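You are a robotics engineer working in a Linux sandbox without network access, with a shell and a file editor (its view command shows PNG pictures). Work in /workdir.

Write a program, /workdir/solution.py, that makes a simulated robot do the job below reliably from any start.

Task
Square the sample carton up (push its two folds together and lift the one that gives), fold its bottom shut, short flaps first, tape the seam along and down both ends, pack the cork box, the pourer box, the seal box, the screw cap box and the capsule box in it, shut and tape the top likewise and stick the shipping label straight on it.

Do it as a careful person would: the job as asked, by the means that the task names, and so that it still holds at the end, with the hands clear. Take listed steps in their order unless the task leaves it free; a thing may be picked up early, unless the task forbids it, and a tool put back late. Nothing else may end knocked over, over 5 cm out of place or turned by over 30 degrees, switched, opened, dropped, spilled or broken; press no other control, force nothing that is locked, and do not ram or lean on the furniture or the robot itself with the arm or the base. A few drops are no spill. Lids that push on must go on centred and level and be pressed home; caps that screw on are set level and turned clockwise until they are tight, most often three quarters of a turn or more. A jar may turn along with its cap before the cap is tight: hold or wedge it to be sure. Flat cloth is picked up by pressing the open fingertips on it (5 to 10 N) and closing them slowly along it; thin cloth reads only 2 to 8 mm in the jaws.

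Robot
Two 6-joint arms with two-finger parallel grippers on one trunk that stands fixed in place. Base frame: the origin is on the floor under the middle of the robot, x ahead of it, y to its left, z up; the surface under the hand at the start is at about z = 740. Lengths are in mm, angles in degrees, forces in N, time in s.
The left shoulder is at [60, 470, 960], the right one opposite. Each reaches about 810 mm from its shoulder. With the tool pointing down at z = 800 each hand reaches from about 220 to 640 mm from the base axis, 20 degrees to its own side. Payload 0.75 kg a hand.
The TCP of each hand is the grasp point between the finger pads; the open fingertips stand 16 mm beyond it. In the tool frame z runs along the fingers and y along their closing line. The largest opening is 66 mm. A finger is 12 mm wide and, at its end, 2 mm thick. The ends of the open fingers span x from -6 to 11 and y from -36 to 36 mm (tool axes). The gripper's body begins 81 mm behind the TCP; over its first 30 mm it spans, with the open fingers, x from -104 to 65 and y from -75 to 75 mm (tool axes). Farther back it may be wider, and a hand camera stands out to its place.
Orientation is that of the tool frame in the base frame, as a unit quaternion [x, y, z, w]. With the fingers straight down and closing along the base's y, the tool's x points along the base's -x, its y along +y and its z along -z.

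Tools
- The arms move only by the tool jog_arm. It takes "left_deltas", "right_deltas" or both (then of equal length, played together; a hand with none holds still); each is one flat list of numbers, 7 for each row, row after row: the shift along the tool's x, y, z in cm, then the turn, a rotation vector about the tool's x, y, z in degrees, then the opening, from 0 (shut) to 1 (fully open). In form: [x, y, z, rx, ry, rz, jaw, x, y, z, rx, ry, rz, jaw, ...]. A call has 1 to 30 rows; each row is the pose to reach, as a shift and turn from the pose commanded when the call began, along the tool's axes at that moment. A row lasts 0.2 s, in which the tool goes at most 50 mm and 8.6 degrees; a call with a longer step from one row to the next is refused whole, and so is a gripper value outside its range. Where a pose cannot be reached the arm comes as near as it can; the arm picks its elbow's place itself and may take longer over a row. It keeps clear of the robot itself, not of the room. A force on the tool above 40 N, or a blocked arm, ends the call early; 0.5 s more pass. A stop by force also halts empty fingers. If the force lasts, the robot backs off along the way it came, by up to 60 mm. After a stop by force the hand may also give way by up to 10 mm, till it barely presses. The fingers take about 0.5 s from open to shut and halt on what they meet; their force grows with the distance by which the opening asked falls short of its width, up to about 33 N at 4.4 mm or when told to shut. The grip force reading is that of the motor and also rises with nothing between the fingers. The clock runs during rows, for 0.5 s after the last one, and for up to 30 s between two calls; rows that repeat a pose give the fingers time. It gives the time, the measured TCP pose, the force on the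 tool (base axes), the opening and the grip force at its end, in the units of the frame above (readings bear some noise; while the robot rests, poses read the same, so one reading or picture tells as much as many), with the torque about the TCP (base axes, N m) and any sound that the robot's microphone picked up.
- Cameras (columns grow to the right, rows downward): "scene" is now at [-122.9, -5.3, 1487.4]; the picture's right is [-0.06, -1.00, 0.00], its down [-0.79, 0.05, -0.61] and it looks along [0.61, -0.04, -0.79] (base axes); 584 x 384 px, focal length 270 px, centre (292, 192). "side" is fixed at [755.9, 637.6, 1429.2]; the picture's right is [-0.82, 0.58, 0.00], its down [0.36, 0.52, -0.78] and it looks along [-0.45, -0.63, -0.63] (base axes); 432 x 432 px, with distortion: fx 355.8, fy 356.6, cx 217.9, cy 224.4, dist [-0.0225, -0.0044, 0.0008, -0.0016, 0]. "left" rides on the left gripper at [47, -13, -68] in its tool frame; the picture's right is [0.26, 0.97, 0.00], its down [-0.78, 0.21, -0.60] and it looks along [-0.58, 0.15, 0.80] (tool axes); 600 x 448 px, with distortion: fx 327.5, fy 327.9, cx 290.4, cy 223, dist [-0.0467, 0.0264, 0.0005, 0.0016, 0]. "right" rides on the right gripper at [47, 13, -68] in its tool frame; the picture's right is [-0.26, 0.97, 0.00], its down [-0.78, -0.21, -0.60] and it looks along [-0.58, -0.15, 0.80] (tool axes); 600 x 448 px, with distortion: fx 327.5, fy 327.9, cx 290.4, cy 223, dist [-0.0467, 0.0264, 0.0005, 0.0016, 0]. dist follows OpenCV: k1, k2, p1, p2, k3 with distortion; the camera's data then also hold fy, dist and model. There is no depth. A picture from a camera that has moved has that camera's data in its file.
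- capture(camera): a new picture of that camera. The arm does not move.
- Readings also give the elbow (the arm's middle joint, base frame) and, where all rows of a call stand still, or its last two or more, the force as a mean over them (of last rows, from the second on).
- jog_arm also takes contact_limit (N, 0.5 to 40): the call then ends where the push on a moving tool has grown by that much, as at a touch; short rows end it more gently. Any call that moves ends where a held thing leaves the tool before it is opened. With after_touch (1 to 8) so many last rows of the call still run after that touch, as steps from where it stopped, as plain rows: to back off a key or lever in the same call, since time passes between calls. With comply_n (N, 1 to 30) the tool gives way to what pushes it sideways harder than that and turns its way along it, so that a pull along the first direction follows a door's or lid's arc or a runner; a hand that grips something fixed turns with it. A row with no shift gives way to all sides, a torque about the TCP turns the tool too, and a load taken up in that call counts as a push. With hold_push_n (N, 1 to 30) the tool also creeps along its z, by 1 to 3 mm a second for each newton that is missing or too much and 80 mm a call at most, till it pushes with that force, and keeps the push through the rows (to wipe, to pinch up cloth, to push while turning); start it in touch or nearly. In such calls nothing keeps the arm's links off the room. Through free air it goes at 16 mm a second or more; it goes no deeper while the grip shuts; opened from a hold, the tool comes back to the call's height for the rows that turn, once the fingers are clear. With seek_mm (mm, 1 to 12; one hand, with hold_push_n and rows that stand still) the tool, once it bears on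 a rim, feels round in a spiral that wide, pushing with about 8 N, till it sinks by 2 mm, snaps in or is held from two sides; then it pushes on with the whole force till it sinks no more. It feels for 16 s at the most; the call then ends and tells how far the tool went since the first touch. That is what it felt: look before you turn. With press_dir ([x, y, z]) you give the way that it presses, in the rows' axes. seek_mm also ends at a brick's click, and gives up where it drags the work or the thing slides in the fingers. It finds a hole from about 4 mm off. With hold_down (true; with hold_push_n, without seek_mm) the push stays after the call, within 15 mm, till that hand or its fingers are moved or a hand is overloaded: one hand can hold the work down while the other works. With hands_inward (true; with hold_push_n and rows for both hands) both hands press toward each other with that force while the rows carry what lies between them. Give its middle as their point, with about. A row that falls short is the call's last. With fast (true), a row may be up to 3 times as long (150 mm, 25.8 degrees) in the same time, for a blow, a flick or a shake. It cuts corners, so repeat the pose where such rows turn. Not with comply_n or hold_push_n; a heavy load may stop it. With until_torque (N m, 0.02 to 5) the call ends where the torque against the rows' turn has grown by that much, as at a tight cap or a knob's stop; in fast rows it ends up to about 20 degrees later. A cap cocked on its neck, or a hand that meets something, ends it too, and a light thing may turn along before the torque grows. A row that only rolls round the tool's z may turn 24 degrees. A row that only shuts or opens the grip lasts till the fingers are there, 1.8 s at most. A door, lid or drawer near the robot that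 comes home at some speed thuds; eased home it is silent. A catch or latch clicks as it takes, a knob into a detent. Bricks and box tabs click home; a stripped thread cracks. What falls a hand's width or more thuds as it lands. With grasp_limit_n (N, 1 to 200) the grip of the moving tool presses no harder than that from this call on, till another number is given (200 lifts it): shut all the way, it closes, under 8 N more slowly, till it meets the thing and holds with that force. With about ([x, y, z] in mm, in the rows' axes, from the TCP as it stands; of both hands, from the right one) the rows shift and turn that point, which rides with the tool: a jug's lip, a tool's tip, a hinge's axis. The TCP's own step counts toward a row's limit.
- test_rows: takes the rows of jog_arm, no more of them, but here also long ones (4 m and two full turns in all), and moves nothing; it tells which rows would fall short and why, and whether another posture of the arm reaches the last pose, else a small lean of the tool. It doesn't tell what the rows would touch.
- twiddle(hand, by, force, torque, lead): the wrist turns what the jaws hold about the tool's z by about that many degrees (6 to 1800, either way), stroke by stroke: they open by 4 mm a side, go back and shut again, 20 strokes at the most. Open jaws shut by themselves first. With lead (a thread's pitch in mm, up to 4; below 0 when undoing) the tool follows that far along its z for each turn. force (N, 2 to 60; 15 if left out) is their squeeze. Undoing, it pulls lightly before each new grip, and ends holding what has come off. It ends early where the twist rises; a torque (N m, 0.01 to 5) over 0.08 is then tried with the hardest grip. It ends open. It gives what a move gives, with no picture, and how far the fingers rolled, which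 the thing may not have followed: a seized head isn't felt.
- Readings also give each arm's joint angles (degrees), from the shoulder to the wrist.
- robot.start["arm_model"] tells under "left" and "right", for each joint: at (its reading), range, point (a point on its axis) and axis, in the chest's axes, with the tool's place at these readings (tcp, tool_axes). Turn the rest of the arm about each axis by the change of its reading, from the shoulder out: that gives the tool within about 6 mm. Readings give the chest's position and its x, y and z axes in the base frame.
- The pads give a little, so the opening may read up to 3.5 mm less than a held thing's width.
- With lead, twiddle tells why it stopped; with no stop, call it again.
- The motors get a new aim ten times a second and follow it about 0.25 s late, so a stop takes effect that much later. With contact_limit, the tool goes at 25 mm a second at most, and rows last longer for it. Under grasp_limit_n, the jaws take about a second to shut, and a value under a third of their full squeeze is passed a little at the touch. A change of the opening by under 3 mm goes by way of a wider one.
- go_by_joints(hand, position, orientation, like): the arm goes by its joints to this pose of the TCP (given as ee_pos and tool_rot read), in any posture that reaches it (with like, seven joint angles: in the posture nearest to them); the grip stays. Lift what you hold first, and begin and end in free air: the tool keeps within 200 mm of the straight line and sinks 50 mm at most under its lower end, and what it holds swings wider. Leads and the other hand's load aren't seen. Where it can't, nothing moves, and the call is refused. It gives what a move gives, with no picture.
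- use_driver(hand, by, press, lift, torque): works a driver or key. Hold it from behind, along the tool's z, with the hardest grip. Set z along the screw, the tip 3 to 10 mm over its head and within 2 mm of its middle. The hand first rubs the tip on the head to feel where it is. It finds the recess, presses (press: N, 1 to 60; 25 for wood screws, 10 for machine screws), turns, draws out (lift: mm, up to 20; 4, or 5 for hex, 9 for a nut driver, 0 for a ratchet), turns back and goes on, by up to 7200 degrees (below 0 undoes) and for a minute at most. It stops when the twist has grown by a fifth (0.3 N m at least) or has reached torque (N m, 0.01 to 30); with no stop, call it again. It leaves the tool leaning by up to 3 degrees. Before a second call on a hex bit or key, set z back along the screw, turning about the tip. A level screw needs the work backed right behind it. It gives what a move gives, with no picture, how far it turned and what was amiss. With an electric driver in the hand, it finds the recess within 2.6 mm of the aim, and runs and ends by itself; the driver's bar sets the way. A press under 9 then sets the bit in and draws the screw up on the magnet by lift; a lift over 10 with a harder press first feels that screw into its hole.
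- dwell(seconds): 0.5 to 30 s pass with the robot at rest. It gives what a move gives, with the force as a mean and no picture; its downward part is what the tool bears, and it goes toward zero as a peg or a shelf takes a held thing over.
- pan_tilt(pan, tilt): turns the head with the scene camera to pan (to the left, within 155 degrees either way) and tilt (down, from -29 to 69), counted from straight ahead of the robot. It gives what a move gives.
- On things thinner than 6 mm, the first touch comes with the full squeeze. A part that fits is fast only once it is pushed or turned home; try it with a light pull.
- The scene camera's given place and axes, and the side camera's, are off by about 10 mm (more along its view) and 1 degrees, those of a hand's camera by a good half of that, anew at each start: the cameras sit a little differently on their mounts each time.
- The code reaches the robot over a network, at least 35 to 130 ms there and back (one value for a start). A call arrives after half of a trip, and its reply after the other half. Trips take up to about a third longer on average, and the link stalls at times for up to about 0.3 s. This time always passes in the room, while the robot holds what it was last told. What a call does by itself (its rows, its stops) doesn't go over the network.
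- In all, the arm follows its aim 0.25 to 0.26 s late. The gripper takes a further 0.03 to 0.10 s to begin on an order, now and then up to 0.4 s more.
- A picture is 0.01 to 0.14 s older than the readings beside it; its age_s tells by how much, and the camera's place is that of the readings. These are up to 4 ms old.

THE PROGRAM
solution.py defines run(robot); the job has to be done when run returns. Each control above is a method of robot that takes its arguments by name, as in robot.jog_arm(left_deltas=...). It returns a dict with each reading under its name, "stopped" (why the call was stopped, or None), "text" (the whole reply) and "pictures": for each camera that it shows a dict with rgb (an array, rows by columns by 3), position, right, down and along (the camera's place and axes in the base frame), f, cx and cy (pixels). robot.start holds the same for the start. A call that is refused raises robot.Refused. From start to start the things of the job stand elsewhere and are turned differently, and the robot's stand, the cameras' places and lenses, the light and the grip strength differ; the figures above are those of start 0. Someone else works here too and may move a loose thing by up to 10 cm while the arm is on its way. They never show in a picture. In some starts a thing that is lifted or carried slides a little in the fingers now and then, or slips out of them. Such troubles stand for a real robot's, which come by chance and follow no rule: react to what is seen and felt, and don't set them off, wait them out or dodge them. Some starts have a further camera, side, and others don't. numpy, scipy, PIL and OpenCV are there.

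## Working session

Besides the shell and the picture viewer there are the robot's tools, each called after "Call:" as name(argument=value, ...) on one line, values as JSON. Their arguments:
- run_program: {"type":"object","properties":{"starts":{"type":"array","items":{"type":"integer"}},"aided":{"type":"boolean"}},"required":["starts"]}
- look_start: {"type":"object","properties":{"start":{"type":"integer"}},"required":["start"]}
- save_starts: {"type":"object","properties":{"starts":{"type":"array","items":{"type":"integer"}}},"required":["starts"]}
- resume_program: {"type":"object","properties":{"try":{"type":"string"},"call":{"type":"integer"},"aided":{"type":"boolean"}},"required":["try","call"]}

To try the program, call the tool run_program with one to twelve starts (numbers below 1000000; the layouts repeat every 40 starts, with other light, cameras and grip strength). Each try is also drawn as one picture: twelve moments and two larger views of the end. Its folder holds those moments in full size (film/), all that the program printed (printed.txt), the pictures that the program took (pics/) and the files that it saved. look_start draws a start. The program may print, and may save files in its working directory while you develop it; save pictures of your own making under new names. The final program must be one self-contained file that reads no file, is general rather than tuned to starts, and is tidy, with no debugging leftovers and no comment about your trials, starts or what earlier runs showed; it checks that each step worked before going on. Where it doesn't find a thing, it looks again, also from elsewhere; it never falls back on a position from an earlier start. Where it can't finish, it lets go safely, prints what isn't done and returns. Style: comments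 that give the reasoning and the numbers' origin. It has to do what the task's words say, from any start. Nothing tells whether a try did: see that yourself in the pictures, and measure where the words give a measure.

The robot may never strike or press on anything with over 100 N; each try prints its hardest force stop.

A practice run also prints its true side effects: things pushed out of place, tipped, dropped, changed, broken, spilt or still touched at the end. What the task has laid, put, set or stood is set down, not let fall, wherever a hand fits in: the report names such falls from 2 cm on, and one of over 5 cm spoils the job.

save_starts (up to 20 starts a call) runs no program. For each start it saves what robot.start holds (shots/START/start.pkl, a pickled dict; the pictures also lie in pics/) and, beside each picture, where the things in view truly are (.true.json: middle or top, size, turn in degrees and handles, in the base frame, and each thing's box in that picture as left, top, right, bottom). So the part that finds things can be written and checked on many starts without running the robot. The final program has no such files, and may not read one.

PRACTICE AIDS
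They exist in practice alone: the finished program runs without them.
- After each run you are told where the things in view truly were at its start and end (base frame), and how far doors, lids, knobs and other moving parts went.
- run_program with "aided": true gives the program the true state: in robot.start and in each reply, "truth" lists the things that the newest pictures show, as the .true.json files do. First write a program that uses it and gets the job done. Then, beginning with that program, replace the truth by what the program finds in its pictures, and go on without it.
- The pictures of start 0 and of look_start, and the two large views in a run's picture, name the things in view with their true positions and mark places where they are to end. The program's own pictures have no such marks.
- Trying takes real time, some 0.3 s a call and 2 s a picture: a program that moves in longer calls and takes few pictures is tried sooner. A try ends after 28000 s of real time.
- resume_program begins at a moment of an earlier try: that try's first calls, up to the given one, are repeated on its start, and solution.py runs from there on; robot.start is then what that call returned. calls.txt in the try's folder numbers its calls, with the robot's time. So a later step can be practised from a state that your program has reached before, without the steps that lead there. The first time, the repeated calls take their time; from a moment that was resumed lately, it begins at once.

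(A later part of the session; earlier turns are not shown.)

```bash
cd /workdir && cat src/job.py && cat src/plan.py
```

```text
from label import *

# ---- The job ----

def near(x, y, yaw, xs, ys, yaws):
    """Places around this one, the nearest first."""
    steps = sorted(product(xs, ys, yaws), key=lambda d: np.hypot(d[0], d[1]) + 3 * abs(d[2]))
    return [np.add([x, y, yaw], d) for d in steps]

def low_points(poses, opening):
    """Where the hand comes low enough to meet a box (40 mm high)."""
    P = np.vstack([apply(T, hand_points(opening)) for T in poses])
    return P[P[:, 2] < TABLE + 55]

def swept(C, carry, step, margin=0):
    """The points through which the carton passes in a carry."""
    shell = apply(inv(middle(C)), skin([(T, np.add(size, 2 * margin)) for T, size in C.blocks()], step))
    return np.vstack([apply(M, shell) for M in carry.frames])

class Job(Labeller):
    def fixtures(self):
        """The things that have to stay where they are. The boxes can be set aside, so the plans leave them out."""
        return Blocks([block for name in ("gun", "label", "leaflet") for block in self.things[name]])

    def rate_taping(self, x, floor):
        """Here the carton is taped both ways up, and its top flaps are folded."""
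        C, room = Carton(*x, BOTTOM_UP), self.room(["flat carton", "carton", "gun", *BOXES])
        value = min(self.fixtures().distance(skin(C.blocks(), 40)) - 15, self.inside_table(C.at(-LENGTH / 2, -WIDTH / 2, 0)) / 5 + 14)
        gun, upright = np.vstack([hand_points(22), apply(inv(GUN_HUNG), skin(GUN, 40))]), Carton(*x, UPRIGHT)
        ways = [[gun_over(D, *stop[:3]) @ GUN_HUNG for stage in tape_way() for stop in stage.stops] for D in (C, upright)]
        checks = [lambda way=way: self.rate("right", way, gun, room, floor) + 6 for way in ways] + [lambda: self.rate("left", poses_of(pressing_way(C)), hand_points(66), room, floor)]
        checks += [lambda h=h: self.best_flap_style(upright, h, room)[0] for h in HANDS]
        return least(value, floor, checks + [lambda: self.rate_carries([(upright, shifting(upright, upright))], 99, floor) + 4])

    def rate_carries(self, carries, value, floor):
        room = self.room(["flat carton", "carton", *BOXES])
        checks = [lambda c=c: self.fixtures().distance(swept(*c, 40)) - 10 for c in carries]
        return least(value, floor, checks + [lambda c=c, h=h: best_of(*self.carry_options(h, *c, room))[0] for c in carries for h in HANDS])

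    def to_taping(self, C):
        return shifting(C, self.taping)

    def rate_folding(self, x, floor):
        """Here its bottom flaps are folded, and later it is turned over."""
        C, room = Carton(*x, BOTTOM_UP, SPRUNG), self.room(["flat carton", "carton", *BOXES])
        value = least(self.inside_table(C.at(0, -WIDTH / 2, 0)), floor, [lambda h=h: self.best_flap_style(C, h, room)[0] for h in HANDS])
        taped = C.folded(*SHUT)
        value = min(value, self.fixtures().distance(swept(taped, overturning(taped, Carton(*x, UPRIGHT)), 40)) - 8)
        return self.rate_carries([(C, self.to_taping(C))], value, floor)

    def packing_carries(self, x):
        """x: the packing place, and whether the carton goes there while it is turned over or only afterwards."""
        taped, packing = self.folding.folded(*SHUT), Carton(*x[:3], UPRIGHT)
        landing = packing if x[3] else packing.placed(x[0], self.folding.y, self.folding.yaw)
        return [(taped, overturning(taped, landing)), (packing, self.to_taping(packing))] + [(landing, shifting(landing, packing))] * (not x[3])

    def rate_packing(self, x, floor):
        """The left hand reaches the far slots if the carton's middle is within about 600 mm of its shoulder."""
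        C = Carton(*x[:3], UPRIGHT)
        return self.rate_carries(self.packing_carries(x), min(self.inside_table(C.at(0, -40, 0)), (612 - np.hypot(*(x[:2] - SHOULDER["left"][:2]))) / 3), floor)

    def lay_out(self):
        """Choose where the carton is taped, folded and packed, and gather the points near the table that it and the left hand
        will pass. Each search begins where, by the arms' kinematics, that step has the most reserve on an empty table."""
        self.taping = Carton(*self.choose("tape the carton", near(370, -190, -49, range(-15, 46, 15), range(-20, 41, 10), range(-6, 7, 3)), self.rate_taping, 10), BOTTOM_UP)
        self.folding = Carton(*self.choose("fold the carton", near(360, -130, -90, range(-30, 61, 15), range(-30, 31, 15), (-5, 0, 5)), self.rate_folding, 10), BOTTOM_UP)
        places = near(355, -40, -77, range(-45, 46, 15), range(-30, 46, 15), (-8, 0, 8))
        x = self.choose("pack the carton", [np.r_[place, direct] for direct in (1, 0) for place in places], self.rate_packing, 5)
        self.packing, self.landing = Carton(*x[:3], UPRIGHT), self.packing_carries(x)[0][1].result
        room, points = self.room(["flat carton", *BOXES]), []
        for C, carry in [(self.folding, self.to_taping(self.folding)), *self.packing_carries(x)]:
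            P, style = swept(C, carry, 25, 15), best_of(*self.carry_options("left", C, carry, room))[1]
            points += [P[P[:, 2] < TABLE + 50], low_points(poses_of(carry_way("left", carry, *style)), 66)]
        self.keep_out = self.later = np.vstack(points)
        self.gun_home, self.gape = self.where["gun"], 2.0

    def make_room(self):
        """Set the boxes aside that are in the way, and drag the flat carton to where both hands can work on it."""
        x, reserve = self.flat_place()
        for _ in range(4):
            now, room = self.where["flat carton"], self.room(["flat carton", *BOXES])
            if travel(now, x) < 4 or self.rate_flat(now, -99) > max(reserve - 5, 0):
                x = now
            F, footprints = on_table(x), [skin(bulk("flat carton", y), 25) for y in np.linspace(now, x, 5)]
            ways = [(fold_way(F, "left", self.best_fold(F, "left", room)[1]), 0), (poses_of(raise_way(F, self.folding, "left", self.best_raise(F, "left", room)[1])), 66)]
            self.keep_out = np.vstack([self.later, *footprints, *(low_points(*way) for way in ways)])
            self.clear()
            if x is now:
                return
            self.drag(x)

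    def look_round(self):
        """See what has been moved meanwhile."""
        views = [self.view("scene")]
        for name in ("gun", "label", *BOXES):
            if name in self.where:
                self.spot(name, views, 0.6)
        if self.carton:
            self.follow_carton(views, *[SPRUNG] * (self.carton.flaps == SHUT))
        else:
            (self.follow_lying if self.gape > 10 else self.follow_flat)(views)
        for name in set(BOXES) & set(self.where) - set(self.things):
            self.retrieve(name)

    def withdraw(self):
        """Set a box that is still in the jaws down where it was taken, let go of all else and park the arms."""
        for h, (name, way) in list(self.holding.items()):
            with suppress(Stuck):
                self.release(h, name, [shifted(T, 2 * UP) for T in way[::-1]])
                self.put(name, self.where[name])
        self.holding.clear()
        self.let_go()
        self.park()

    def persist(self, step, tries=3):
        """Do a step; where it gets stuck, let go, see how things lie now and begin it again."""
        for left in reversed(range(tries)):
            try:
                return step()
            except Stuck as trouble:
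                if not left:
                    raise
                self.note("trouble", trouble, None)
                print(f"Trying again, as {trouble}.")
                self.withdraw()
                self.look_round()

    def square(self):
        def once():
            while self.gape < 30:
                height = next(heights, None)
                if not height:
                    raise Stuck("the flat carton does not open")
                self.make_room()
                self.open_up(height)
            self.stand_up()

        # The right fold's notch lies about 10 mm over the table; further tries go a little above and below that.
        heights = iter((10.5, 10.5, 11, 10, 11.5, 10.5, 9.5, 12))
        self.persist(once, 5)
        self.keep_out = self.later

    def move_carton(self, make):
        def once():
            self.clear()
            self.carry(make)

        self.look_round()
        self.persist(once)

    def close_bottom(self):
        self.persist(lambda: self.shut_flaps(self.folding), 2)
        self.move_carton(self.to_taping)

    def close_top(self):
        self.move_carton(self.to_taping)
        self.persist(lambda: self.shut_flaps(self.taping), 2)

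    def seal(self):
        """Tape the upper seam, again if the pictures show a bare stretch, and see that the gun ends where it lay."""
        def once():
            if self.carton.flaps == SHUT and not self.bare_stretches():
                return
            if travel([self.carton.x, self.carton.y, self.carton.yaw], [self.taping.x, self.taping.y, self.taping.yaw]) > 35:
                self.carry(self.to_taping)
            self.press_shut()
            self.spot_carton([self.peek("right", self.carton.at(60, 0, -30), (260, 400)), self.view("scene")])
            self.take_gun()
            try:
                self.tape(next(asides))
            finally:
                self.put_gun_back()
            self.lift_left()
            self.follow_carton(self.glance(*HANDS), SPRUNG)
            bare = self.bare_stretches()
            if bare:
                raise Stuck("the tape does not take on the " + " and the ".join(bare))

        asides = iter((0, 4, -6, 8))
        self.persist(once, 4)
        if "gun" not in self.things or travel(self.where["gun"], self.gun_home) > 45:
            with suppress(Stuck):
                self.persist(lambda: (self.take_gun(), self.put_gun_back()), 2)

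    def turn_over(self):
        """At the taping place the left wrist would flip in the turn, so the carton first goes back to the folding place."""
        self.move_carton(lambda C: shifting(C, self.folding))
        self.move_carton(lambda C: (overturning if C.rim == BOTTOM_UP else shifting)(C, self.landing))
        if self.landing.y != self.packing.y:
            self.move_carton(lambda C: shifting(C, self.packing))

    def fill(self):
        def once():
            if not all(self.slot_plan(name, self.carton)[2] for name in BOXES if name in self.where):
                self.carry(lambda C: shifting(C, self.packing))
            self.park("right")
            for name in BOXES:
                if name in self.where:
                    self.pack(name)

        self.persist(once, 6)

    def label(self):
        """Try again as long as the label has stayed on its feeder."""
        def once():
            self.stick_label(self.take_label())
            self.park("left")
            return self.label_turn()

        for _ in range(3):
            self.look_round()
            turned = self.persist(once)
            self.park()
            if turned is not None or self.spot("label", [self.view("scene")], 0.6) is None:
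                break
        if turned is None or abs(turned) > 8:
            raise Stuck("the label is not on the carton" if turned is None else f"the label lies {turned:.0f} degrees askew")

def run(robot):
    job = Job(robot)
    steps = [("find the things", job.survey), ("plan the work", job.lay_out), ("square the carton up", job.square), ("fold its bottom shut", job.close_bottom),
             ("tape the bottom", job.seal), ("turn the carton over", job.turn_over), ("pack the boxes", job.fill), ("shut the top", job.close_top),
             ("tape the top", job.seal), ("stick the label on", job.label)]
    for k, (_, step) in enumerate(steps):
        try:
            step()
        except Stuck as trouble:
            with suppress(Stuck):
                job.withdraw()
            print(f"Stopped, as {trouble}. Not done: " + ", ".join(what for what, _ in steps[k:]) + ".")
            return
    print("The carton is packed, taped and labelled.")
from arms import *
from body import *

# ---- Choosing ways ----

# The wrist reaches 606 mm from the shoulder. Near that the reckoned force grows without bound and would stop the arm.
REACH = 580.0
OTHER = {"left": "right", "right": "left"}
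# A high, drawn-in posture from which the hand can go anywhere.
REST = {"left": np.radians([-10, -35, 105, 0, 75, 0]), "right": np.radians([10, -35, 105, 0, 75, 0])}

def best_of(options, rate, enough=12.0):
    """The first of the options (best liked first) with enough reserve, or else the one with the most; returns the reserve and
    the option. A reserve is the least that is left of any limit, in mm or degrees; rate(option, floor) may give up at the floor."""
    top, best = -99, None
    for option in options:
        value = rate(option, top)
        if value > top:
            top, best = value, option
        if top >= enough:
            break
    return top, best

def least(value, floor, checks):
    """The least of value and what the checks give; they are costly, so it stops once that is down to the floor."""
    for check in checks:
        if value > floor:
            value = min(value, check())
    return value

class Mover(Arms):
    """Knows what stands on the table, as blocks, and finds ways that keep clear of it."""
    def __init__(self, robot):
        super().__init__(robot)
        self.things = {}
        self.held = {h: np.zeros((0, 3)) for h in HANDS}

    def room(self, skip=(), **instead):
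        things = {**self.things, **instead}
        return Blocks(FIXED + [b for name, blocks in things.items() if name not in skip for b in blocks])

    def shape(self, h, opening=None, spare=0):
        return np.vstack([hand_points(66 * self.jaw[h] if opening is None else opening, spare), self.held[h]])

    def ease(self, h, poses):
        """The reserve in joint travel and reach along these poses. Within 215 mm of the shoulder the arm folds onto itself."""
        worst, last = 99.0, None
        for T in poses:
            q, d = ik(h, T), np.linalg.norm(wrist(h, T))
            if q is None or (last is not None and np.abs(q - last).max() > 1.6):
                return -50 - abs(d - 400) / 10
            worst, last = min(worst, margin(q - self.offset[h]), (REACH - d) / 1.5, (d - 215) / 2), q
        return worst

    def clearance(self, h, q, shape, room):
        return min(room.distance(apply(fk(h, q), shape)), room.distance(link_points(h, q)) - LINK_RADIUS)

    def apart(self, h, q, shape, q2=None):
        """The gap to the other arm."""
        o = OTHER[h]
        q2 = self.goal[o] if q2 is None else q2
        mine, its = apply(fk(h, q), shape), apply(fk(o, q2), self.shape(o))
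        a, b = link_points(h, q), link_points(o, q2)
        return min(cdist(mine, its).min() - 4, cdist(mine, b).min() - LINK_RADIUS, cdist(a, its).min() - LINK_RADIUS, cdist(a, b).min() - 2 * LINK_RADIUS)

    def rate(self, h, poses, shape, room, floor=-99, other=None):
        """The reserve along these poses, counting 3 mm for the errors of sight and tracking. other: the other arm's posture."""
        worst = self.ease(h, poses)
        for T in poses:
            if worst < max(floor, -40):
                break
            q = ik(h, T)
            worst = min(worst, self.clearance(h, q, shape, room) - 3)
            if other is not None:
                worst = min(worst, self.apart(h, q, shape, other) - 8)
        return worst

    def choose(self, what, options, rate, enough=12.0):
        top, option = best_of(options, rate, enough)
        self.note(what, option, top)
        if top < -2:
            raise Stuck(f"there is no way to {what}")
        return option

    def note(self, what, best, top):
        print("  plan", what, best if np.size(np.array(best, object)) < 9 else "", round(top, 1))

    def route(self, h, goal, opening, slope):
        """Postures through which the arm gets to the goal, or None. A swinging arm cuts corners, so it keeps 22 mm from things;
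        near either end, as much as it has there and `slope` more for each mm. It tries the straight way, then ways that first
        back off and rise, then ones through the rest posture."""
        shape, room, start = self.shape(h, opening), self.room(), self.goal[h]
        free = lambda q: min(self.clearance(h, q, shape, room), self.apart(h, q, shape) - 5)
        ends = [(fk(h, q)[:3, 3], free(q) - 1.5) for q in (start, goal)]

        def leg(a, b):
            # Each joint's lever to the farthest thing it moves bounds the way, which is checked every 22 mm.
            reach = np.abs(b - a) @ [600, 600, 450, 200, 250, 120]
            for q in np.linspace(a, b, int(reach / 22) + 3)[1:-1]:
                need = min([22] + [gap_ + slope * np.linalg.norm(fk(h, q)[:3, 3] - p) for p, gap_ in ends])
                if free(q) < need or margin(q - self.offset[h]) < -1:
                    return False
            return True

        def ways_out(q):
            T = fk(h, q)
            for up, back in ((0, 0), (50, 0), (30, 50), (110, 20), (80, 90), (190, 60)):
                via = ik(h, shifted(backed(T, back), up * UP))
                if via is not None and np.abs(via - q).max() < 1.2 and (up == 0 or leg(q, via)):
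                    yield via
            for lift in (20, 40):
                via = q - np.radians([0, lift, 0, 0, 0, 0])
                if leg(q, via):
                    yield via

        if leg(start, goal):
            return [goal]
        outs, ins = list(ways_out(start)), list(ways_out(goal))
        for a, b in sorted(((a, b) for a in outs for b in ins), key=lambda ab: np.abs(np.diff([start, *ab, goal], axis=0)).max(1).sum()):
            if leg(a, b):
                return [a, b, goal]
        rng = np.random.default_rng(0)
        for k in range(60):
            a, b = outs[rng.integers(len(outs))], ins[rng.integers(len(ins))]
            via = np.r_[REST[h][:3], (a + b)[3:] / 2] + np.radians(rng.normal(0, 1, 6) * [35, 15, 20, 30, 20, 30]) * (k > 0)
            if free(via) > 22 and leg(a, via) and leg(via, b):
                return [a, via, b, goal]

    def go(self, h, target, jaw=None, pace=1.0):
        """Swing through free air to a pose or a posture; the last step is split so that the arm eases in."""
        goal = target if np.ndim(target) == 1 else ik(h, target)
        if goal is None or margin(goal - self.offset[h]) < -1:
            raise Stuck(f"the {h} hand cannot reach its next place")
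        if gap(self.tcp(h), self.want(h))[0] > 9:
            self.resync(h)
        self.trim[h] = np.zeros(6)
        path, opening = [self.goal[h]], 66 * max(self.jaw[h], jaw or 0)
        route = self.route(h, goal, opening, 0.15) or self.route(h, goal, opening, 0)
        if not route:
            raise Stuck(f"the {h} arm finds no free way to {fk(h, goal)[:3, 3].round()}")
        for q in route:
            n = np.ceil(max(np.degrees(np.abs(q - path[-1])).max() / 7.5, gap(fk(h, q), fk(h, path[-1]))[0] / 42) / pace)
            path += list(np.linspace(path[-1], q, int(n) + 1)[1:])
        if len(path) > 1:
            path[-1:] = [0.75 * path[-1] + 0.25 * path[-2], path[-1]]
        stopped = self.play({h: path[1:] or path}, {} if jaw is None else {h: jaw})
        if stopped:
            raise Stuck(f"the {h} arm met something on its way: {stopped}")
```

```bash
cd /workdir && cat src/pack.py && cat src/body.py
```

```text
from carry import *
from functools import cache

# ---- The small boxes ----

# The boxes stand on the short bottom flaps.
FLOOR = CARD + 3.5
BOX_WEIGHT = 1.0
# The jaws' rail is 152 mm wide and the carton 170, so the hand can only work near the seam's line: the boxes go lengthwise,
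# two of them on others (78 and 76 mm high, under the 94 of the walls), and the hand rolls to set them off the middle.
# A slot: u of the box's middle; v of the edge that lands first; the side toward which the box lies from that edge; what it
# stands on; and the hand's tilt that mostly suits.
Slot = namedtuple("Slot", "u v side under tilt")
SLOTS = {"cork": Slot(55, -25, 1, None, 30), "pourer": Slot(55, -24, 1, "cork", 30), "seal": Slot(-48, 30, 1, None, 0),
         "screw cap": Slot(-50, -6, -1, None, 0), "capsule": Slot(-49, -7, -1, "screw cap", 0)}
# end: which way round; tilt along the box and lean across it; slack: how much wider than the box the jaws open.
Grip = namedtuple("Grip", "end tilt lean slack", defaults=(0, 17))

def grips(tilts, leans=(0,)):
    return [Grip(end, tilt, lean, slack) for lean in leans for slack in ((17, 10) if lean == 0 else (20,)) for tilt in tilts for end in (0, 1)]

ANY_GRIP = grips((0, 15, -15, 30, -30, 42, -42, 52, -52), (0, 12, -12, 22, -22))

def grip_on_box(name, tilt, lean=0):
    """The TCP in the box's frame: across its width, 5 mm under its top, which leaves the most of the fingers' length free."""
    return pose([0, 0, BOXES[name][2] / 2 - 5 - abs(lean) / 4], rx(np.radians(lean)) @ aimed(0, 90 - tilt))

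def jaw_for(name, slack):
    return min(1.0, (BOXES[name][1] + slack) / 66)

def pick_way(name, x, grip):
    T = on_table(x, BOXES[name][2] / 2) @ pose([0, 0, 0], yawed(180 * grip.end)) @ grip_on_box(name, grip.tilt, grip.lean)
    return [shifted(T, 55 * UP), shifted(T, 20 * UP), T]

def in_slot(C, name, roll, reverse):
    slot, (_, width, height) = SLOTS[name], BOXES[name]
    edge = C.T @ pose([slot.u, slot.v, FLOOR + (BOXES[slot.under][2] if slot.under else 0) - C.rim], rx(np.radians(slot.side * roll)))
    return edge @ pose([0, slot.side * width / 2, height / 2], yawed(180 * reverse))

def slot_way(C, name, tilt, roll, reverse, lean):
    """From 3 mm over the slot up to above the flaps. On the way the hand leans toward its own end, which spares reach."""
    T = shifted(in_slot(C, name, roll, reverse) @ grip_on_box(name, tilt), 3 * UP)
    rise = TABLE + UPRIGHT + FLAP + 55 + lean / 2 - T[2, 3]
    leans = -lean * np.array([0, 0, 0, 0, 0.15, 0.35, 0.55, 0.8, 1])
    return [shifted(swung(T, T[:3, 3], C.v, a), z * UP - 1.6 * a * C.u) for z, a in zip(np.linspace(0, rise, 9), leans)]

class OutOfReach(Exception):
    """None of the grips asked for will do."""

class Packer(Carrier):
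    def __init__(self, robot):
        super().__init__(robot)
        self.holding = {}  # hand -> the box in it and the way by which it was taken

    def slot_plan(self, name, C):
        """The reserve, the hand's tilt and its way into the box's slot. The walls are taken thick, so no point slips through them."""
        walls = [(C.hinge(k) @ pose([0, -25, FLAP - 100]), [LENGTH + 100, 50, 200]) for k in range(4)]
        room = Blocks(FIXED + walls + [(in_slot(C, n, 0, 0), BOXES[n]) for n in list(BOXES)[:list(BOXES).index(name)]])
        hand, best = hand_points(BOXES[name][1] + 8), (-2, None, None)
        for tilt, reverse, lean, roll in product((0, 8, 26, 33, 40, -8), (0, 1), (0, 12, 24, 36), range(0, 33, 3)):
            way = slot_way(C, name, tilt, roll, reverse, lean)
            value = self.rate("left", way, hand, room, best[0] + 0.4)
            if value > best[0] + 0.4:
                box = skin([(inv(grip_on_box(name, tilt)), BOXES[name])], 35)
                value = min(value, *(room.distance(apply(T, box)) for T in way[1:]))
            if value > best[0] + 0.4:
                best = (value, tilt, way)
        return best

    def best_grip(self, h, name, x, options, room, enough=6):
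        return best_of(options, lambda grip, floor: self.rate(h, pick_way(name, x, grip), hand_points(66 * jaw_for(name, grip.slack)), room, floor), enough)

    def check_hold(self, h, name):
        """The pads give by about 2 mm."""
        if abs(self.opening(h) - (BOXES[name][1] - 2)) > 5:
            raise Stuck(f"the {name} box is not in the jaws")

    def pick(self, h, name, options):
        """Take the box with one of these grips and return that; None if the box lies where none will do."""
        chosen = [None]

        def plan():
            value, chosen[0] = self.best_grip(h, name, self.where[name], options, self.room([name]))
            self.note("pick " + name, chosen[0], value)
            if value < -1:
                raise OutOfReach
            jaws[h] = jaw_for(name, chosen[0].slack)
            return {h: pick_way(name, self.where[name], chosen[0])}

        try:
            jaws = {}
            way = self.approach(plan, jaws, lambda: on_table(self.where[name]), lambda views: self.follow(name, h, views))[h]
        except OutOfReach:
            return None
        self.lead(f"the way to the {name} box", **{h: way}, step=14)
        self.grip(**{h: 0.0}, hold=4)
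        self.check_hold(h, name)
        self.held[h], self.load[h] = skin([(inv(grip_on_box(name, chosen[0].tilt)), BOXES[name])], 30), (BOX_WEIGHT, np.zeros(3))
        self.holding[h] = name, way
        del self.things[name]
        self.lead(f"the {name} box", **{h: way[0]}, step=20)
        return chosen[0]

    def release(self, h, name, way):
        """Lower the box along the way (given from its end), let go and come back."""
        self.go(h, way[-1])
        self.settle(h, tol=1.5)
        self.check_hold(h, name)
        self.watch("over")
        self.move(**{h: way[-2::-1]}, step=22)
        self.watch("down")
        self.held[h], self.load[h] = np.zeros((0, 3)), None
        del self.holding[h]
        self.grip(**{h: jaw_for(name, 8)}, hold=2)
        self.lead(f"the {name} box", **{h: way[1:]}, step=30)

    def in_carton(self, name, view):
        """Whether the box's colour shows inside the carton's mouth."""
        P = apply(self.carton.T, corners(range(-115, 116, 5), range(-80, 81, 5), [0]))
        return np.isin(view.kinds_at(P), [KINDS.index(kind) for kind in BOX_COLOURS[name]]).sum() > 12

    def pack(self, name):
        """The hand has to hold the box at about the tilt that its slot needs; where it cannot, the box is first set aside."""
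        for _ in range(4):
            _, tilt, way = self.slot_plan(name, self.carton)
            if not way:
                raise Stuck(f"the left hand cannot reach the {name} box's place")
            grip = self.pick("left", name, grips([tilt + off for off in (0, -6, 6, -12, 12)]))
            if grip:
                break
            self.stage(name)
        else:
            raise Stuck(f"the {name} box cannot be taken")
        C, dip = self.carton, BOXES[name][0] / 2 * sind(abs(grip.tilt - tilt))
        # The scene camera alone is less exact than what is known, but it tells if the carton has been moved.
        if (self.spot_carton([self.view("scene")]) or 0) < 10:
            self.place(C)
        self.release("left", name, [shifted(self.carton.T @ inv(C.T) @ T, dip * UP) for T in way])
        if any(self.in_carton(name, view) for view in self.glance("left")):
            del self.where[name]
        else:
            self.retrieve(name)
        if name in self.where:
            raise Stuck(f"the {name} box has fallen beside the carton")

    def retrieve(self, name):
        """Look for a box that has left the hand: in the carton, and then on the table."""
        if self.carton and self.carton.rim == UPRIGHT and self.in_carton(name, self.peek("left", self.carton.at(0, 0, 0), faces=[0.55 * UP])):
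            del self.where[name]
        else:
            self.seek(name, "left")

    def tow(self, name):
        """Where neither hand can grip a box, the shut fingertips press on it and draw it to where one can."""
        x, room, height = self.where[name], self.room([name]), BOXES[name][2]
        others = Blocks([block for other, blocks in self.things.items() if other != name for block in blocks])

        def way(h, by, azimuth, pitch, roll):
            R, top = aimed(heading(np.r_[x[:2], 0] - SHOULDER[h]) + azimuth, pitch, roll), np.r_[self.where[name][:2] - 8 * unit(by), TABLE + height + 3]
            return [tip_at(top + [*(f * by), z], R) for f, z in ((0, 40), (0, 0), (0.5, 0), (1, 0), (1, 40))]

        def rate(option, floor):
            h, by = option[:2]
            outlines = [skin(bulk(name, x + [*(f * by), 0]), 25) for f in (0.3, 0.65, 1)]
            checks = [lambda: self.rate(h, way(*option), hand_points(0, 20), room, floor), lambda: reserves(tuple(by))]
            return least(min(min(map(others.distance, outlines)), self.inside_table(outlines[-1])), floor, checks)

        reserves = cache(lambda by: max(self.best_grip(h, name, x + [*by, 0], ANY_GRIP, room, 8)[0] for h in HANDS))
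        options = [(h, far * yawed(a)[:2, 0], azimuth, pitch, roll) for far in (50, 90) for a in range(0, 360, 30) for h in HANDS
                   for pitch, azimuth, roll in product((55, 38), (0, -25, 25), (0, 180))]
        h, by, *style = self.choose(f"draw the {name} box nearer", options, rate, 8)
        self.park(OTHER[h])
        stops = self.approach(lambda: {h: way(h, by, *style)}, {h: 0.0}, lambda: on_table([*self.where[name][:2], 0]), lambda views: self.follow(name, h, views))[h]
        # The pads grip the box better than the box grips the table: 4 N down makes about 2 N of drag.
        pull = np.r_[2 * unit(by), -4]
        self.lead(f"the {name} box", **{h: [stops[1], Stop(push=-4 * UP), Stop(push=pull), *stops[2:4], Stop(push=FREE), stops[4]]}, step=10)
        self.put(name, self.where[name] + [*by, 0])
        self.follow(name, h, self.glance(h))

    def free_spot(self, h, name, tilt):
        """Where this hand can set the box down, held at this tilt, so that the left hand can take it from there as it needs to.
        The left hand's spots are final, so they also lie off the ways of the carton and the hands."""
        room, final = self.room([name]), h == "left"
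        later = self.room([name, "flat carton"], carton=self.packing.blocks()) if final else room
        taken = Blocks([block for other, blocks in self.things.items() if other != name for block in blocks])
        next_grips = grips([SLOTS[name].tilt] if final else [0, 20, -20])[:6 - 4 * final]

        def rate(option, floor):
            x, own = option[0], bulk(name, option[0])
            outline = skin(own, 25)
            value = min(taken.distance(outline) - 12, self.inside_table(outline), Blocks(own).distance(self.keep_out) - 6 if final else 99)
            if value > max(floor, 0):
                value = min(value, self.best_grip(h, name, x, [option[1]], room)[0])
            if value > max(floor, 0):
                value = min(value, self.best_grip("left", name, x, next_grips, later, 10)[0])
            return value

        spots = sorted(product(range(200, 620, 20), range(100, 460, 20) if final else range(-100, 140, 20)),
                       key=lambda p: np.hypot(p[0] - 400, 1.5 * (p[1] - 400)) * final - p[1] * (not final))
        spots = [p for p in spots if min(taken.distance(np.array([[*p, TABLE + 10]])) - 33, self.inside_table(np.array(p)) - 21) > 0]
        return self.choose(f"set the {name} box aside", (((*p, yaw), Grip(0, tilt, 0, 8)) for p in spots for yaw in range(0, 360, 30)), rate, 9)

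    def stage(self, name):
        """Set a box aside; where the left hand can't get it, the right one first hands it over by way of the table."""
        for _ in range(5):
            room = self.room([name])
            values = {h: self.best_grip(h, name, self.where[name], ANY_GRIP, room)[0] for h in HANDS}
            h = "left" if values["left"] >= min(2, values["right"]) else "right"
            if values[h] < 0:
                self.tow(name)
                continue
            self.park(OTHER[h])
            grip = self.pick(h, name, ANY_GRIP)
            if grip:
                x, down = self.free_spot(h, name, grip.tilt)
                self.release(h, name, [shifted(T, (2.5 + abs(grip.lean) / 4) * UP) for T in pick_way(name, x, down)[::-1]])
                self.put(name, x)
                self.follow(name, h, self.glance(h))
                if h == "left":
                    return
                self.park(h)
        raise Stuck(f"the {name} box cannot be moved")

    def awkward(self, name):
        """Whether the box lies where the carton or the hands have to go, or where the left hand won't get it for packing."""
        later = self.room(["flat carton", *BOXES], carton=self.packing.blocks())
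        return Blocks(self.things[name]).distance(self.keep_out) < 6 or self.best_grip("left", name, self.where[name], ANY_GRIP, later, 3)[0] < 3

    def clear(self):
        """Set aside the boxes that lie awkwardly, the easiest to take first."""
        for _ in range(10):
            names = [name for name in BOXES if name in self.where and self.awkward(name)]
            if not names:
                return
            self.stage(max(names, key=lambda name: min(6, self.best_grip("left", name, self.where[name], ANY_GRIP, self.room([name]))[0]) + self.where[name][1] / 1e3))
        raise Stuck("there is no room for the boxes")
from kin import *
from scipy.spatial.distance import cdist

# ---- Shapes of the robot, the carton and the tape gun ----

TABLE = 740.0

def lattice(*ranges, step=15.0):
    """Points on the surface of a cuboid."""
    axes = [np.linspace(a, b, max(2, int(np.ceil(abs(b - a) / step)) + 1)) for a, b in ranges]
    P = np.stack(np.meshgrid(*axes, indexing="ij"), -1).reshape(-1, 3)
    return P[np.any((P == P.min(0)) | (P == P.max(0)), 1)]

def finger_points():
    """A finger is a wedge: 13 x 2 mm at its end, 50 x 27 mm from 61 mm behind that."""
    P = []
    for z in (16, 8, -2, -12, -23, -34, -45, -57):
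        f = min((16 - z) / 61, 1)
        for x in np.linspace(-4 - 21 * f, 9 + 16 * f, 2 if f < 0.2 else 3):
            P += [[x, 0, z], [x, 2 + 25 * f, z]]
    return np.array(P)

FINGER = finger_points()
# The jaws' rail, the hand camera, the larger camera opposite, its bracket and the wrist, as they show in the pictures.
PALM = np.vstack([lattice((-22, 22), (-76, 76), (-92, -68), step=24), lattice((45, 65), (-22, 22), (-92, -64), step=22),
                  lattice((-112, -65), (-25, 25), (-135, -92), step=25), lattice((-65, 45), (-15, 15), (-125, -95), step=30),
                  lattice((-32, 32), (-36, 36), (-230, -92), step=36)])
LINK_RADIUS = 32.0

def hand_points(opening, spare=0):
    """The gripper's skin in the tool frame, without the last `spare` mm of the fingers."""
    F = FINGER[FINGER[:, 2] <= 16 - spare] + [0, opening / 2, 0]
    return np.vstack([F, F * [1, -1, 1], PALM])

def link_points(hand, q):
    """Points along the middle of the forearm and the upper arm."""
    P = fk(hand, q, True)[1]
    return np.vstack([np.linspace(P[2], P[3], 9), np.linspace(P[0], P[2], 5)[1:-1]])

def skin(blocks, step=20.0):
    return np.vstack([apply(T, lattice(*[(-s / 2, s / 2) for s in size], step=step)) for T, size in blocks])

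class Blocks:
    """Cuboids, each a (pose of its middle, size), and the distance of points from them; inside it counts below 0."""
    def __init__(self, blocks):
        self.axes = np.hstack([T[:3, :3] for T, _ in blocks])
        self.origin = np.hstack([T[:3, 3] @ T[:3, :3] for T, _ in blocks])
        self.half = np.hstack([size for _, size in blocks]) / 2

    def distances(self, P):
        d = (np.abs(P @ self.axes - self.origin) - self.half).reshape(len(P), -1, 3)
        out = np.maximum(d, 0)
        return np.sqrt(np.einsum("ijk,ijk->ij", out, out)) + np.minimum(d.max(2), 0)

    def distance(self, P):
        return self.distances(P).min()

# The table; the robot's platform, with the 20 mm that the robot keeps from it; the head's mast; the two shoulders' bases.
FIXED = [(pose([600, 0, TABLE - 50]), [1000, 2400, 100]), (pose([-80, 0, 785]), [500, 1300, 100]),
         (pose([-190, 0, 1200]), [120, 120, 800]), (pose([30, 470, 875]), [190, 130, 90]), (pose([30, -470, 875]), [190, 130, 90])]

# The carton between the middles of its walls. The short flaps' creases lie 3.5 mm inside the long ones' at either end.
LENGTH, WIDTH, FLAP, CARD = 244.0, 173.0, 86.0, 3.2
LONG_WALL, SHORT_WALL = 101.0, 94.0
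# Height of the upper long creases: bottom up it stands on its open top flaps, upright on its shut bottom.
BOTTOM_UP, UPRIGHT = FLAP + LONG_WALL, CARD / 2 + LONG_WALL

class Carton:
    """The opened carton standing on the table. u runs along the seam, away from the left arm; v across it; z up from the
    long flaps' creases. flaps: how far each upper flap is folded in; skew: how far the corners are from square."""
    def __init__(self, x, y, yaw, rim, flaps=(0, 0, 0, 0), skew=0):
        self.x, self.y, self.yaw, self.rim, self.flaps, self.skew = x, y, yaw, rim, tuple(flaps), skew
        self.T = pose([x, y, TABLE + rim], yawed(yaw))
        self.u, self.v = self.T[:3, 0], self.T[:3, 1]

    def at(self, u, v, z):
        return apply(self.T, [u, v, z])

    def folded(self, *flaps):
        return Carton(self.x, self.y, self.yaw, self.rim, flaps)

    def placed(self, x, y, yaw, skew=0):
        return Carton(x, y, yaw, self.rim, self.flaps, skew)

    def hinge(self, k):
        """Frame on the crease of flap k (0, 1: short at -u, +u; 2, 3: long at -v, +v): x along it, y inward, z up."""
        across = yawed(-self.skew)[:, 1] * WIDTH / 2
        p, a = (((-LENGTH / 2, 0, -3.5), -90 - self.skew), ((LENGTH / 2, 0, -3.5), 90 - self.skew), (-across, 0), (across, 180))[k]
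        return self.T @ pose(p, yawed(a))

    def on_flap(self, k, angle, r, along=0, off=0):
        """The point `off` the outer face of flap k, r from its crease, when it is folded in by that angle; `along` is its v or u."""
        return apply(self.hinge(k) @ pose([0, 0, 0], rx(np.radians(-angle))), [along * (-1, 1, 1, -1)[k], -CARD / 2 - off, r])

    def blocks(self):
        out = []
        for k, angle in enumerate(self.flaps):
            H, width, depth = self.hinge(k), (WIDTH, LENGTH)[k > 1], self.rim - 3.5 * (k < 2)
            out.append((H @ pose([0, 0, -depth / 2]), [width, CARD, depth]))
            out.append((H @ pose([0, 0, 0], rx(np.radians(-angle))) @ pose([0, 0, FLAP / 2]), [width - 4, CARD, FLAP]))
        return out

# Gun frame: origin in the roller's middle, x along the handle toward the roller, y to the side where the tape runs, z along
# the roller. The blocks are the handle, the head, and four that make up the roll.
ROLLER = 12.0
GUN = ([(pose([-229, -34, 0]), [132, 22, 28]), (pose([-26, -10, 0]), [60, 36, 56])]
       + [(pose([-103, -61, 0], yawed(a)), [99, 41, 58]) for a in (0, 45, 90, 135)])
```

```bash
cd /workdir && cat src/arms.py && cat src/kin.py && cat tmp/k2.py
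```

```text
from kin import *
from collections import namedtuple
from itertools import product

# ---- Driving the soft arms ----

HANDS = ("left", "right")
# Each joint's stiffness (N m per radian) and the angle by which its friction holds it back. Like the figures in sag(), they
# are fitted to the difference between command and reading over many postures.
STIFF = np.array([90.0, 135.0, 120.0, 35.0, 55.0, 10.0])
RUB = np.radians([0.08, 0.23, 0.22, 0.12, 0.13, 0.12])

# A row of a call: the joints wanted, the way each is turning (-1 to 1), the pose sent for that, the opening and the push.
Row = namedtuple("Row", "goal way sent jaw push")
# A station on a hand's way: the true pose, the force to exert there and the opening. What is left out stays as it was.
Stop = namedtuple("Stop", "pose push jaw", defaults=(None, None, None))
FREE, FINGERTIP = np.zeros(3), np.array([0, 0, 16.0])

class Stuck(Exception):
    """A step cannot go on as planned."""

def as_stop(station):
    return station if isinstance(station, Stop) else Stop(station)

def sag(hand, q):
    """How far each joint gives under the weight of the links beyond it: degrees for a level link, times its lever."""
    T, P, A = fk(hand, q, True)
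    lever = lambda v, j: np.cross(v, UP) @ A[j]
    up, fore, z = unit(P[2] - P[0]), unit(P[3] - P[2]), T[:3, 2]
    return np.radians([0, 0.81 * lever(up, 1) + 0.72 * lever(fore, 1) + 0.14 * lever(z, 1),
                       0.33 * lever(fore, 2) + 0.15 * lever(z, 2), 0.5 * lever(z, 3), 0.2 * lever(z, 4), 0])

class Arms:
    """Takes true poses and forces and works out what has to be commanded for them. The force reading is mostly friction, so
    pushes are made by commanding beyond the contact, and a hand's lag behind its goal serves as the sense of touch."""
    def __init__(self, robot):
        self.robot, self.last, self.calls = robot, robot.start, 0
        self.offset = {h: np.zeros(6) for h in HANDS}  # true joint angles less the readings
        self.goal = {h: self.joints(h) for h in HANDS}
        self.sent = {h: fk(h, self.goal[h]) for h in HANDS}  # jog_arm's rows count from this pose
        self.way = {h: np.zeros(6) for h in HANDS}
        self.trim = {h: np.zeros(6) for h in HANDS}  # what settle() has added to the command
        self.load = {h: None for h in HANDS}  # weight held, and where it acts in the tool frame
        self.push = {h: np.zeros(3) for h in HANDS}
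        self.point = {h: FINGERTIP for h in HANDS}  # where the push acts
        self.jaw = {h: 1.0 for h in HANDS}

    def call(self, name, **kw):
        self.calls += 1
        try:
            reply = getattr(self.robot, name)(**kw)
        except self.robot.Refused as reason:
            raise Stuck(f"{name} is refused: {reason}")
        if "left_ee_pos" in reply:
            self.last = reply
        return reply

    def read_joints(self, h):
        """The joints read in tenths of a degree, a millimetre at the hand; the finer position reading sharpens them."""
        q = q_of(h, self.last[h + "_joint angles"])
        err = np.r_[self.last[h + "_ee_pos"] + SHOULDER[h] - RATED_SHOULDER[h] - fk(h, q)[:3, 3], 0, 0, 0]
        J = jac(h, q) * np.array([1, 1, 1, 500, 500, 500])[:, None]
        return q + np.linalg.solve(J.T @ J + 2e4 * np.eye(6), J.T @ err)

    def recalibrate(self, h, offset, shift):
        self.goal[h] = self.goal[h] + offset - self.offset[h]
        self.sent[h] = shifted(self.sent[h], RATED_SHOULDER[h] + shift - SHOULDER[h])
        self.offset[h], SHOULDER[h] = offset, RATED_SHOULDER[h] + shift

    def joints(self, h):
        return self.read_joints(h) + self.offset[h]

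    def tcp(self, h):
        return fk(h, self.joints(h))

    def want(self, h):
        return fk(h, self.goal[h])

    def opening(self, h):
        return self.last[h + "_opening"]

    def command(self, h, q, way, push):
        """The pose to send so that the arm comes to rest at q with this push. Friction grows by 0.42 of the load on a joint."""
        R, J = fk(h, q)[:3, :3], jac(h, q)
        give = lambda force, point: J.T @ np.r_[force, np.cross(R @ point, force)] * 1e-3 / STIFF
        weight, at = self.load[h] or (0, np.zeros(3))
        borne = sag(h, q) + give(weight * UP, at)
        return fk(h, q - self.offset[h] + self.trim[h] + borne + give(push, self.point[h]) + way * (RUB + 0.42 * np.abs(borne)))

    def play(self, paths, jaws=None, hold=0, pushes=None, **opts):
        """paths: hand -> true joint angles, row by row; jaws and pushes: hand -> one value, or one for each row. The last row
        is repeated `hold` times. Returns why the robot stopped early, or None."""
        jaws, pushes = jaws or {}, pushes or {}
        hands = [h for h in HANDS if h in paths or h in jaws or h in pushes]
        rows = {h: [] for h in hands}
        last = {h: Row(self.goal[h], self.way[h], self.sent[h], self.jaw[h], self.push[h]) for h in hands}
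        lists = {h: (paths.get(h) or [self.goal[h]], np.atleast_1d(jaws.get(h, self.jaw[h])), np.atleast_2d(pushes.get(h, self.push[h]))) for h in hands}
        for i in range(max(len(values) for h in hands for values in lists[h]) + hold):
            new = {}
            for h in hands:
                q, jaw, push = (values[min(i, len(values) - 1)] for values in lists[h])
                way = np.clip(last[h].way + (q - last[h].goal) / np.radians(0.12), -1, 1)
                new[h] = Row(q, way, self.command(h, q, way, push), float(jaw), push)
            # jog_arm refuses steps of over 50 mm or 8.6 degrees.
            parts = max(int(np.ceil(max(d / 48, a / 8.3, 1e-6))) for d, a in (gap(last[h].sent, new[h].sent) for h in hands))
            for h, f in product(hands, np.arange(1, parts + 1) / parts):
                rows[h].append(new[h]._replace(goal=last[h].goal + f * (new[h].goal - last[h].goal), sent=blend(last[h].sent, new[h].sent, f)))
            last = new
        for a in range(0, len(rows[hands[0]]), 30):
            deltas = {}
            for h in hands:
                steps = [(inv(self.sent[h]) @ row.sent, row.jaw) for row in rows[h][a:a + 30]]
                deltas[h + "_deltas"] = [float(x) for D, jaw in steps for x in (*D[:3, 3] / 10, *Rot.from_matrix(D[:3, :3]).as_rotvec(degrees=True), jaw)]
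            reply = self.call("jog_arm", **deltas, **opts)
            for h in hands:
                self.goal[h], self.way[h], self.sent[h], self.jaw[h], self.push[h] = rows[h][a:a + 30][-1]
            self.report(reply)
            if reply["stopped"]:
                for h in hands:
                    self.way[h], self.push[h] = np.zeros(6), np.zeros(3)
                    self.resync(h)
                return reply["stopped"]

    def resync(self, h):
        """Take where the arm is as its goal, as the robot does after a stop."""
        self.goal[h], self.trim[h] = self.joints(h), np.zeros(6)
        self.sent[h] = self.command(h, self.goal[h], self.way[h], self.push[h])

    def report(self, reply):
        extra = [l for l in reply["text"].split("\n") if not l.startswith(("t:", "left_", "left joints", "right_", "right joints", "chest", "head", "stops so", "stopped in"))]
        if extra or reply["stopped"]:
            print("call", self.calls, reply["stopped"], extra)

    def move(self, step=25.0, deg=7.0, hold=0, **ways):
        """Lead the hands in step along straight lines through their stops (poses or Stops). A row covers `step` mm, `deg`
        degrees, 3 N or a quarter of the jaws' travel at most. Returns why the robot stopped early, or None."""
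        ways = {h: [as_stop(w) for w in (way if isinstance(way, list) else [way])] for h, way in ways.items()}
        now = {h: Stop(self.want(h), self.push[h], self.jaw[h]) for h in ways}
        paths, pushes, jaws = ({h: [] for h in ways} for _ in range(3))
        for stops in zip(*ways.values()):
            to = {h: Stop(*(old if new is None else new for old, new in zip(now[h], stop))) for h, stop in zip(ways, stops)}
            rows = max(max(*np.divide(gap(now[h].pose, to[h].pose), (step, deg)), np.linalg.norm(to[h].push - now[h].push) / 3,
                           abs(to[h].jaw - now[h].jaw) * 4, 0.01) for h in ways)
            for h, f in product(ways, np.linspace(0, 1, int(np.ceil(rows - 1e-6)) + 1)[1:]):
                q = self.joints_for(h, blend(now[h].pose, to[h].pose, f))
                if np.abs(q - (paths[h] or [self.goal[h]])[-1]).max() > 0.9:
                    raise Stuck(f"the {h} wrist would have to flip")
                paths[h].append(q)
                pushes[h].append(now[h].push + f * (to[h].push - now[h].push))
                jaws[h].append(now[h].jaw + f * (to[h].jaw - now[h].jaw))
            now = to
        return self.play(paths, jaws, hold, pushes)

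    def joints_for(self, h, T):
        q = ik(h, T)
        if q is None or margin(q - self.offset[h]) < -1:
            raise Stuck(f"the {h} hand cannot reach {T[:3, 3].round()}")
        return q

    def grip(self, hold=3, opts=None, **jaws):
        return self.play({}, jaws, hold, **(opts or {}))

    def settle(self, *hands, tol=1.0):
        """Work off what the model of sag and friction has left. Adding 0.8 of the error each time does not overshoot."""
        for _ in range(3 if tol > 0.7 else 6):
            off = [h for h in hands if gap(self.tcp(h), self.want(h))[0] > tol]
            if not off:
                return
            for h in off:
                self.trim[h] = self.trim[h] + 0.8 * (self.goal[h] - self.joints(h))
            self.play({h: [self.goal[h]] for h in off}, hold=1)
import numpy as np
from scipy.spatial.transform import Rotation as Rot

# ---- Geometry ----

UP = np.array([0.0, 0.0, 1.0])

def sind(a):
    return np.sin(np.radians(a))

def cosd(a):
    return np.cos(np.radians(a))

def wrap(a, period=360):
    return (a + period / 2) % period - period / 2

def heading(v):
    return np.degrees(np.arctan2(v[1], v[0]))

def unit(v):
    v = np.asarray(v, float)
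    return v / np.linalg.norm(v)

def rx(a):
    """Like ry and rz, this takes radians."""
    c, s = np.cos(a), np.sin(a)
    return np.array([[1, 0, 0], [0, c, -s], [0, s, c]])

def ry(a):
    c, s = np.cos(a), np.sin(a)
    return np.array([[c, 0, s], [0, 1, 0], [-s, 0, c]])

def rz(a):
    c, s = np.cos(a), np.sin(a)
    return np.array([[c, -s, 0], [s, c, 0], [0, 0, 1]])

def yawed(deg):
    return rz(np.radians(deg))

def turn(axis, deg):
    return Rot.from_rotvec(unit(axis) * np.radians(deg)).as_matrix()

def pose(p, R=np.eye(3)):
    T = np.eye(4)
    T[:3, :3], T[:3, 3] = R, p
    return T

def apply(T, P):
    return np.asarray(P, float) @ T[:3, :3].T + T[:3, 3]

def inv(T):
    return pose(-T[:3, 3] @ T[:3, :3], T[:3, :3].T)

def gap(A, B):
    """The distance and the angle between two poses."""
    return np.linalg.norm(A[:3, 3] - B[:3, 3]), np.degrees(Rot.from_matrix(A[:3, :3].T @ B[:3, :3]).magnitude())

def blend(A, B, f):
    v = Rot.from_matrix(A[:3, :3].T @ B[:3, :3]).as_rotvec()
    return pose(A[:3, 3] + f * (B[:3, 3] - A[:3, 3]), A[:3, :3] @ Rot.from_rotvec(f * v).as_matrix())

def shifted(T, by):
    return pose(T[:3, 3] + by, T[:3, :3])

def backed(T, by):
    return shifted(T, -by * T[:3, 2])

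def swung(T, point, axis, deg):
    return pose(point, turn(axis, deg)) @ pose(-np.asarray(point)) @ T

# ---- The arms' kinematics ----

# From robot.start["arm_model"]: the links' lengths, the upper arm's bend, and the joints' ranges less a few degrees. The fifth
# joint is kept above 0, so each pose has one posture and the wrist never flips. Calibration shifts SHOULDER by a few mm.
RATED_SHOULDER = {"left": np.array([60.0, 470.0, 960.0]), "right": np.array([60.0, -470.0, 960.0])}
SHOULDER = dict(RATED_SHOULDER)
UPPER, FORE, HAND = 305.85, 300.0, 199.7
BEND = np.radians(11.23)
LOW = np.radians([-175, -104, 2, -175, 4, -175])
HIGH = np.radians([175, 70, 178, 175, 126, 175])
MIRROR = {"left": np.array([-1, 1, 1, -1, 1, -1]), "right": np.ones(6)}
LINK_TO_TOOL = np.array([[0, 0, 1.0], [0, 1.0, 0], [-1.0, 0, 0]])

def q_of(hand, angles):
    """The six joints from the seven readings, of which the third is always 0; the left arm counts three of them the other way."""
    return np.radians(np.delete(np.asarray(angles, float), 2)) * MIRROR[hand]

def angles_of(hand, q):  # dev
    return np.insert(np.degrees(q * MIRROR[hand]), 2, 0.0).tolist()

def fk(hand, q, full=False):
    """The TCP's pose; with `full` also a point on each joint's axis, and the axes."""
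    R1 = rz(q[0])
    R2 = R1 @ ry(q[1])
    R3 = R2 @ ry(q[2] - np.pi / 2)
    R4 = R3 @ rx(q[3])
    R5 = R4 @ ry(q[4])
    R6 = R5 @ rx(q[5])
    s = SHOULDER[hand]
    e = s + R2 @ np.array([np.sin(BEND), 0, np.cos(BEND)]) * UPPER
    w = e + R3[:, 0] * FORE
    T = pose(w + R6[:, 0] * HAND, R6 @ LINK_TO_TOOL)
    if not full:
        return T
    return T, np.array([s, s, e, w, w, w]), np.array([UP, R1[:, 1], R2[:, 1], R3[:, 0], R4[:, 1], R5[:, 0]])

def jac(hand, q):
    T, P, A = fk(hand, q, True)
    return np.vstack([np.cross(A, T[:3, 3] - P).T, A.T])

def wrist(hand, T):
    """The wrist's centre, from the shoulder."""
    return T[:3, 3] - HAND * T[:3, 2] - SHOULDER[hand]

def ik(hand, T):
    """The posture with the elbow up, or None if the pose is too near or too far."""
    w = wrist(hand, T)
    q0, r, d = np.arctan2(w[1], w[0]), np.hypot(w[0], w[1]), np.linalg.norm(w)
    if not 100 < d < UPPER + FORE - 2:
        return None
    q1 = np.arctan2(r, w[2]) - np.arccos((UPPER**2 + d * d - FORE**2) / (2 * UPPER * d)) - BEND
    q2 = np.pi - np.arccos((UPPER**2 + FORE**2 - d * d) / (2 * UPPER * FORE)) + BEND
    M = (rz(q0) @ ry(q1 + q2 - np.pi / 2)).T @ T[:3, :3] @ LINK_TO_TOOL.T
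    return np.array([q0, q1, q2, np.arctan2(M[1, 0], -M[2, 0]), np.arccos(np.clip(M[0, 0], -1, 1)), np.arctan2(M[0, 1], M[0, 2])])

def margin(q):
    """Degrees to the nearest end of a joint's range."""
    return np.degrees(min((q - LOW).min(), (HIGH - q).min()))

def aimed(azimuth, pitch, roll=0):
    """Tool axes for fingers that point along this azimuth and so far below level. At roll 0 the jaws close level and the
    hand camera hangs below."""
    return yawed(azimuth) @ ry(np.radians(pitch)) @ rx(np.radians(roll)) @ LINK_TO_TOOL

def tip_at(point, R, x=2.5, y=0):
    """The TCP's pose when this spot of the fingers' end (16 mm beyond the TCP, its middle at x = 2.5) is at the point."""
    return pose(np.asarray(point) - R @ [x, y, 16], R)
import sys; sys.path[:0]=['/workdir/dev']
from mock import *
plat=Blocks(FIXED[1:])
for n in range(40):
    A=Mock(n); x=A.where['gun']; G=gun_frame(x); out=[]
    for s in (50,58,66):
        T=G@grip_on_gun(s); out.append(f"{plat.distance(apply(T,hand_points(53))):.0f}/{plat.distance(link_points('right',ik('right',T)))-32:.0f}/{A.ease('right',[T]):.0f}/{margin(ik('right',T)):.0f}")
    H=shifted(G@GUN_TAKEN,110*UP)
    print(n,np.round(x).astype(int).tolist(),(G@GUN_TAKEN)[:2,3].round(),*out,end='\n' if n%2 else '  ||  ')
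```

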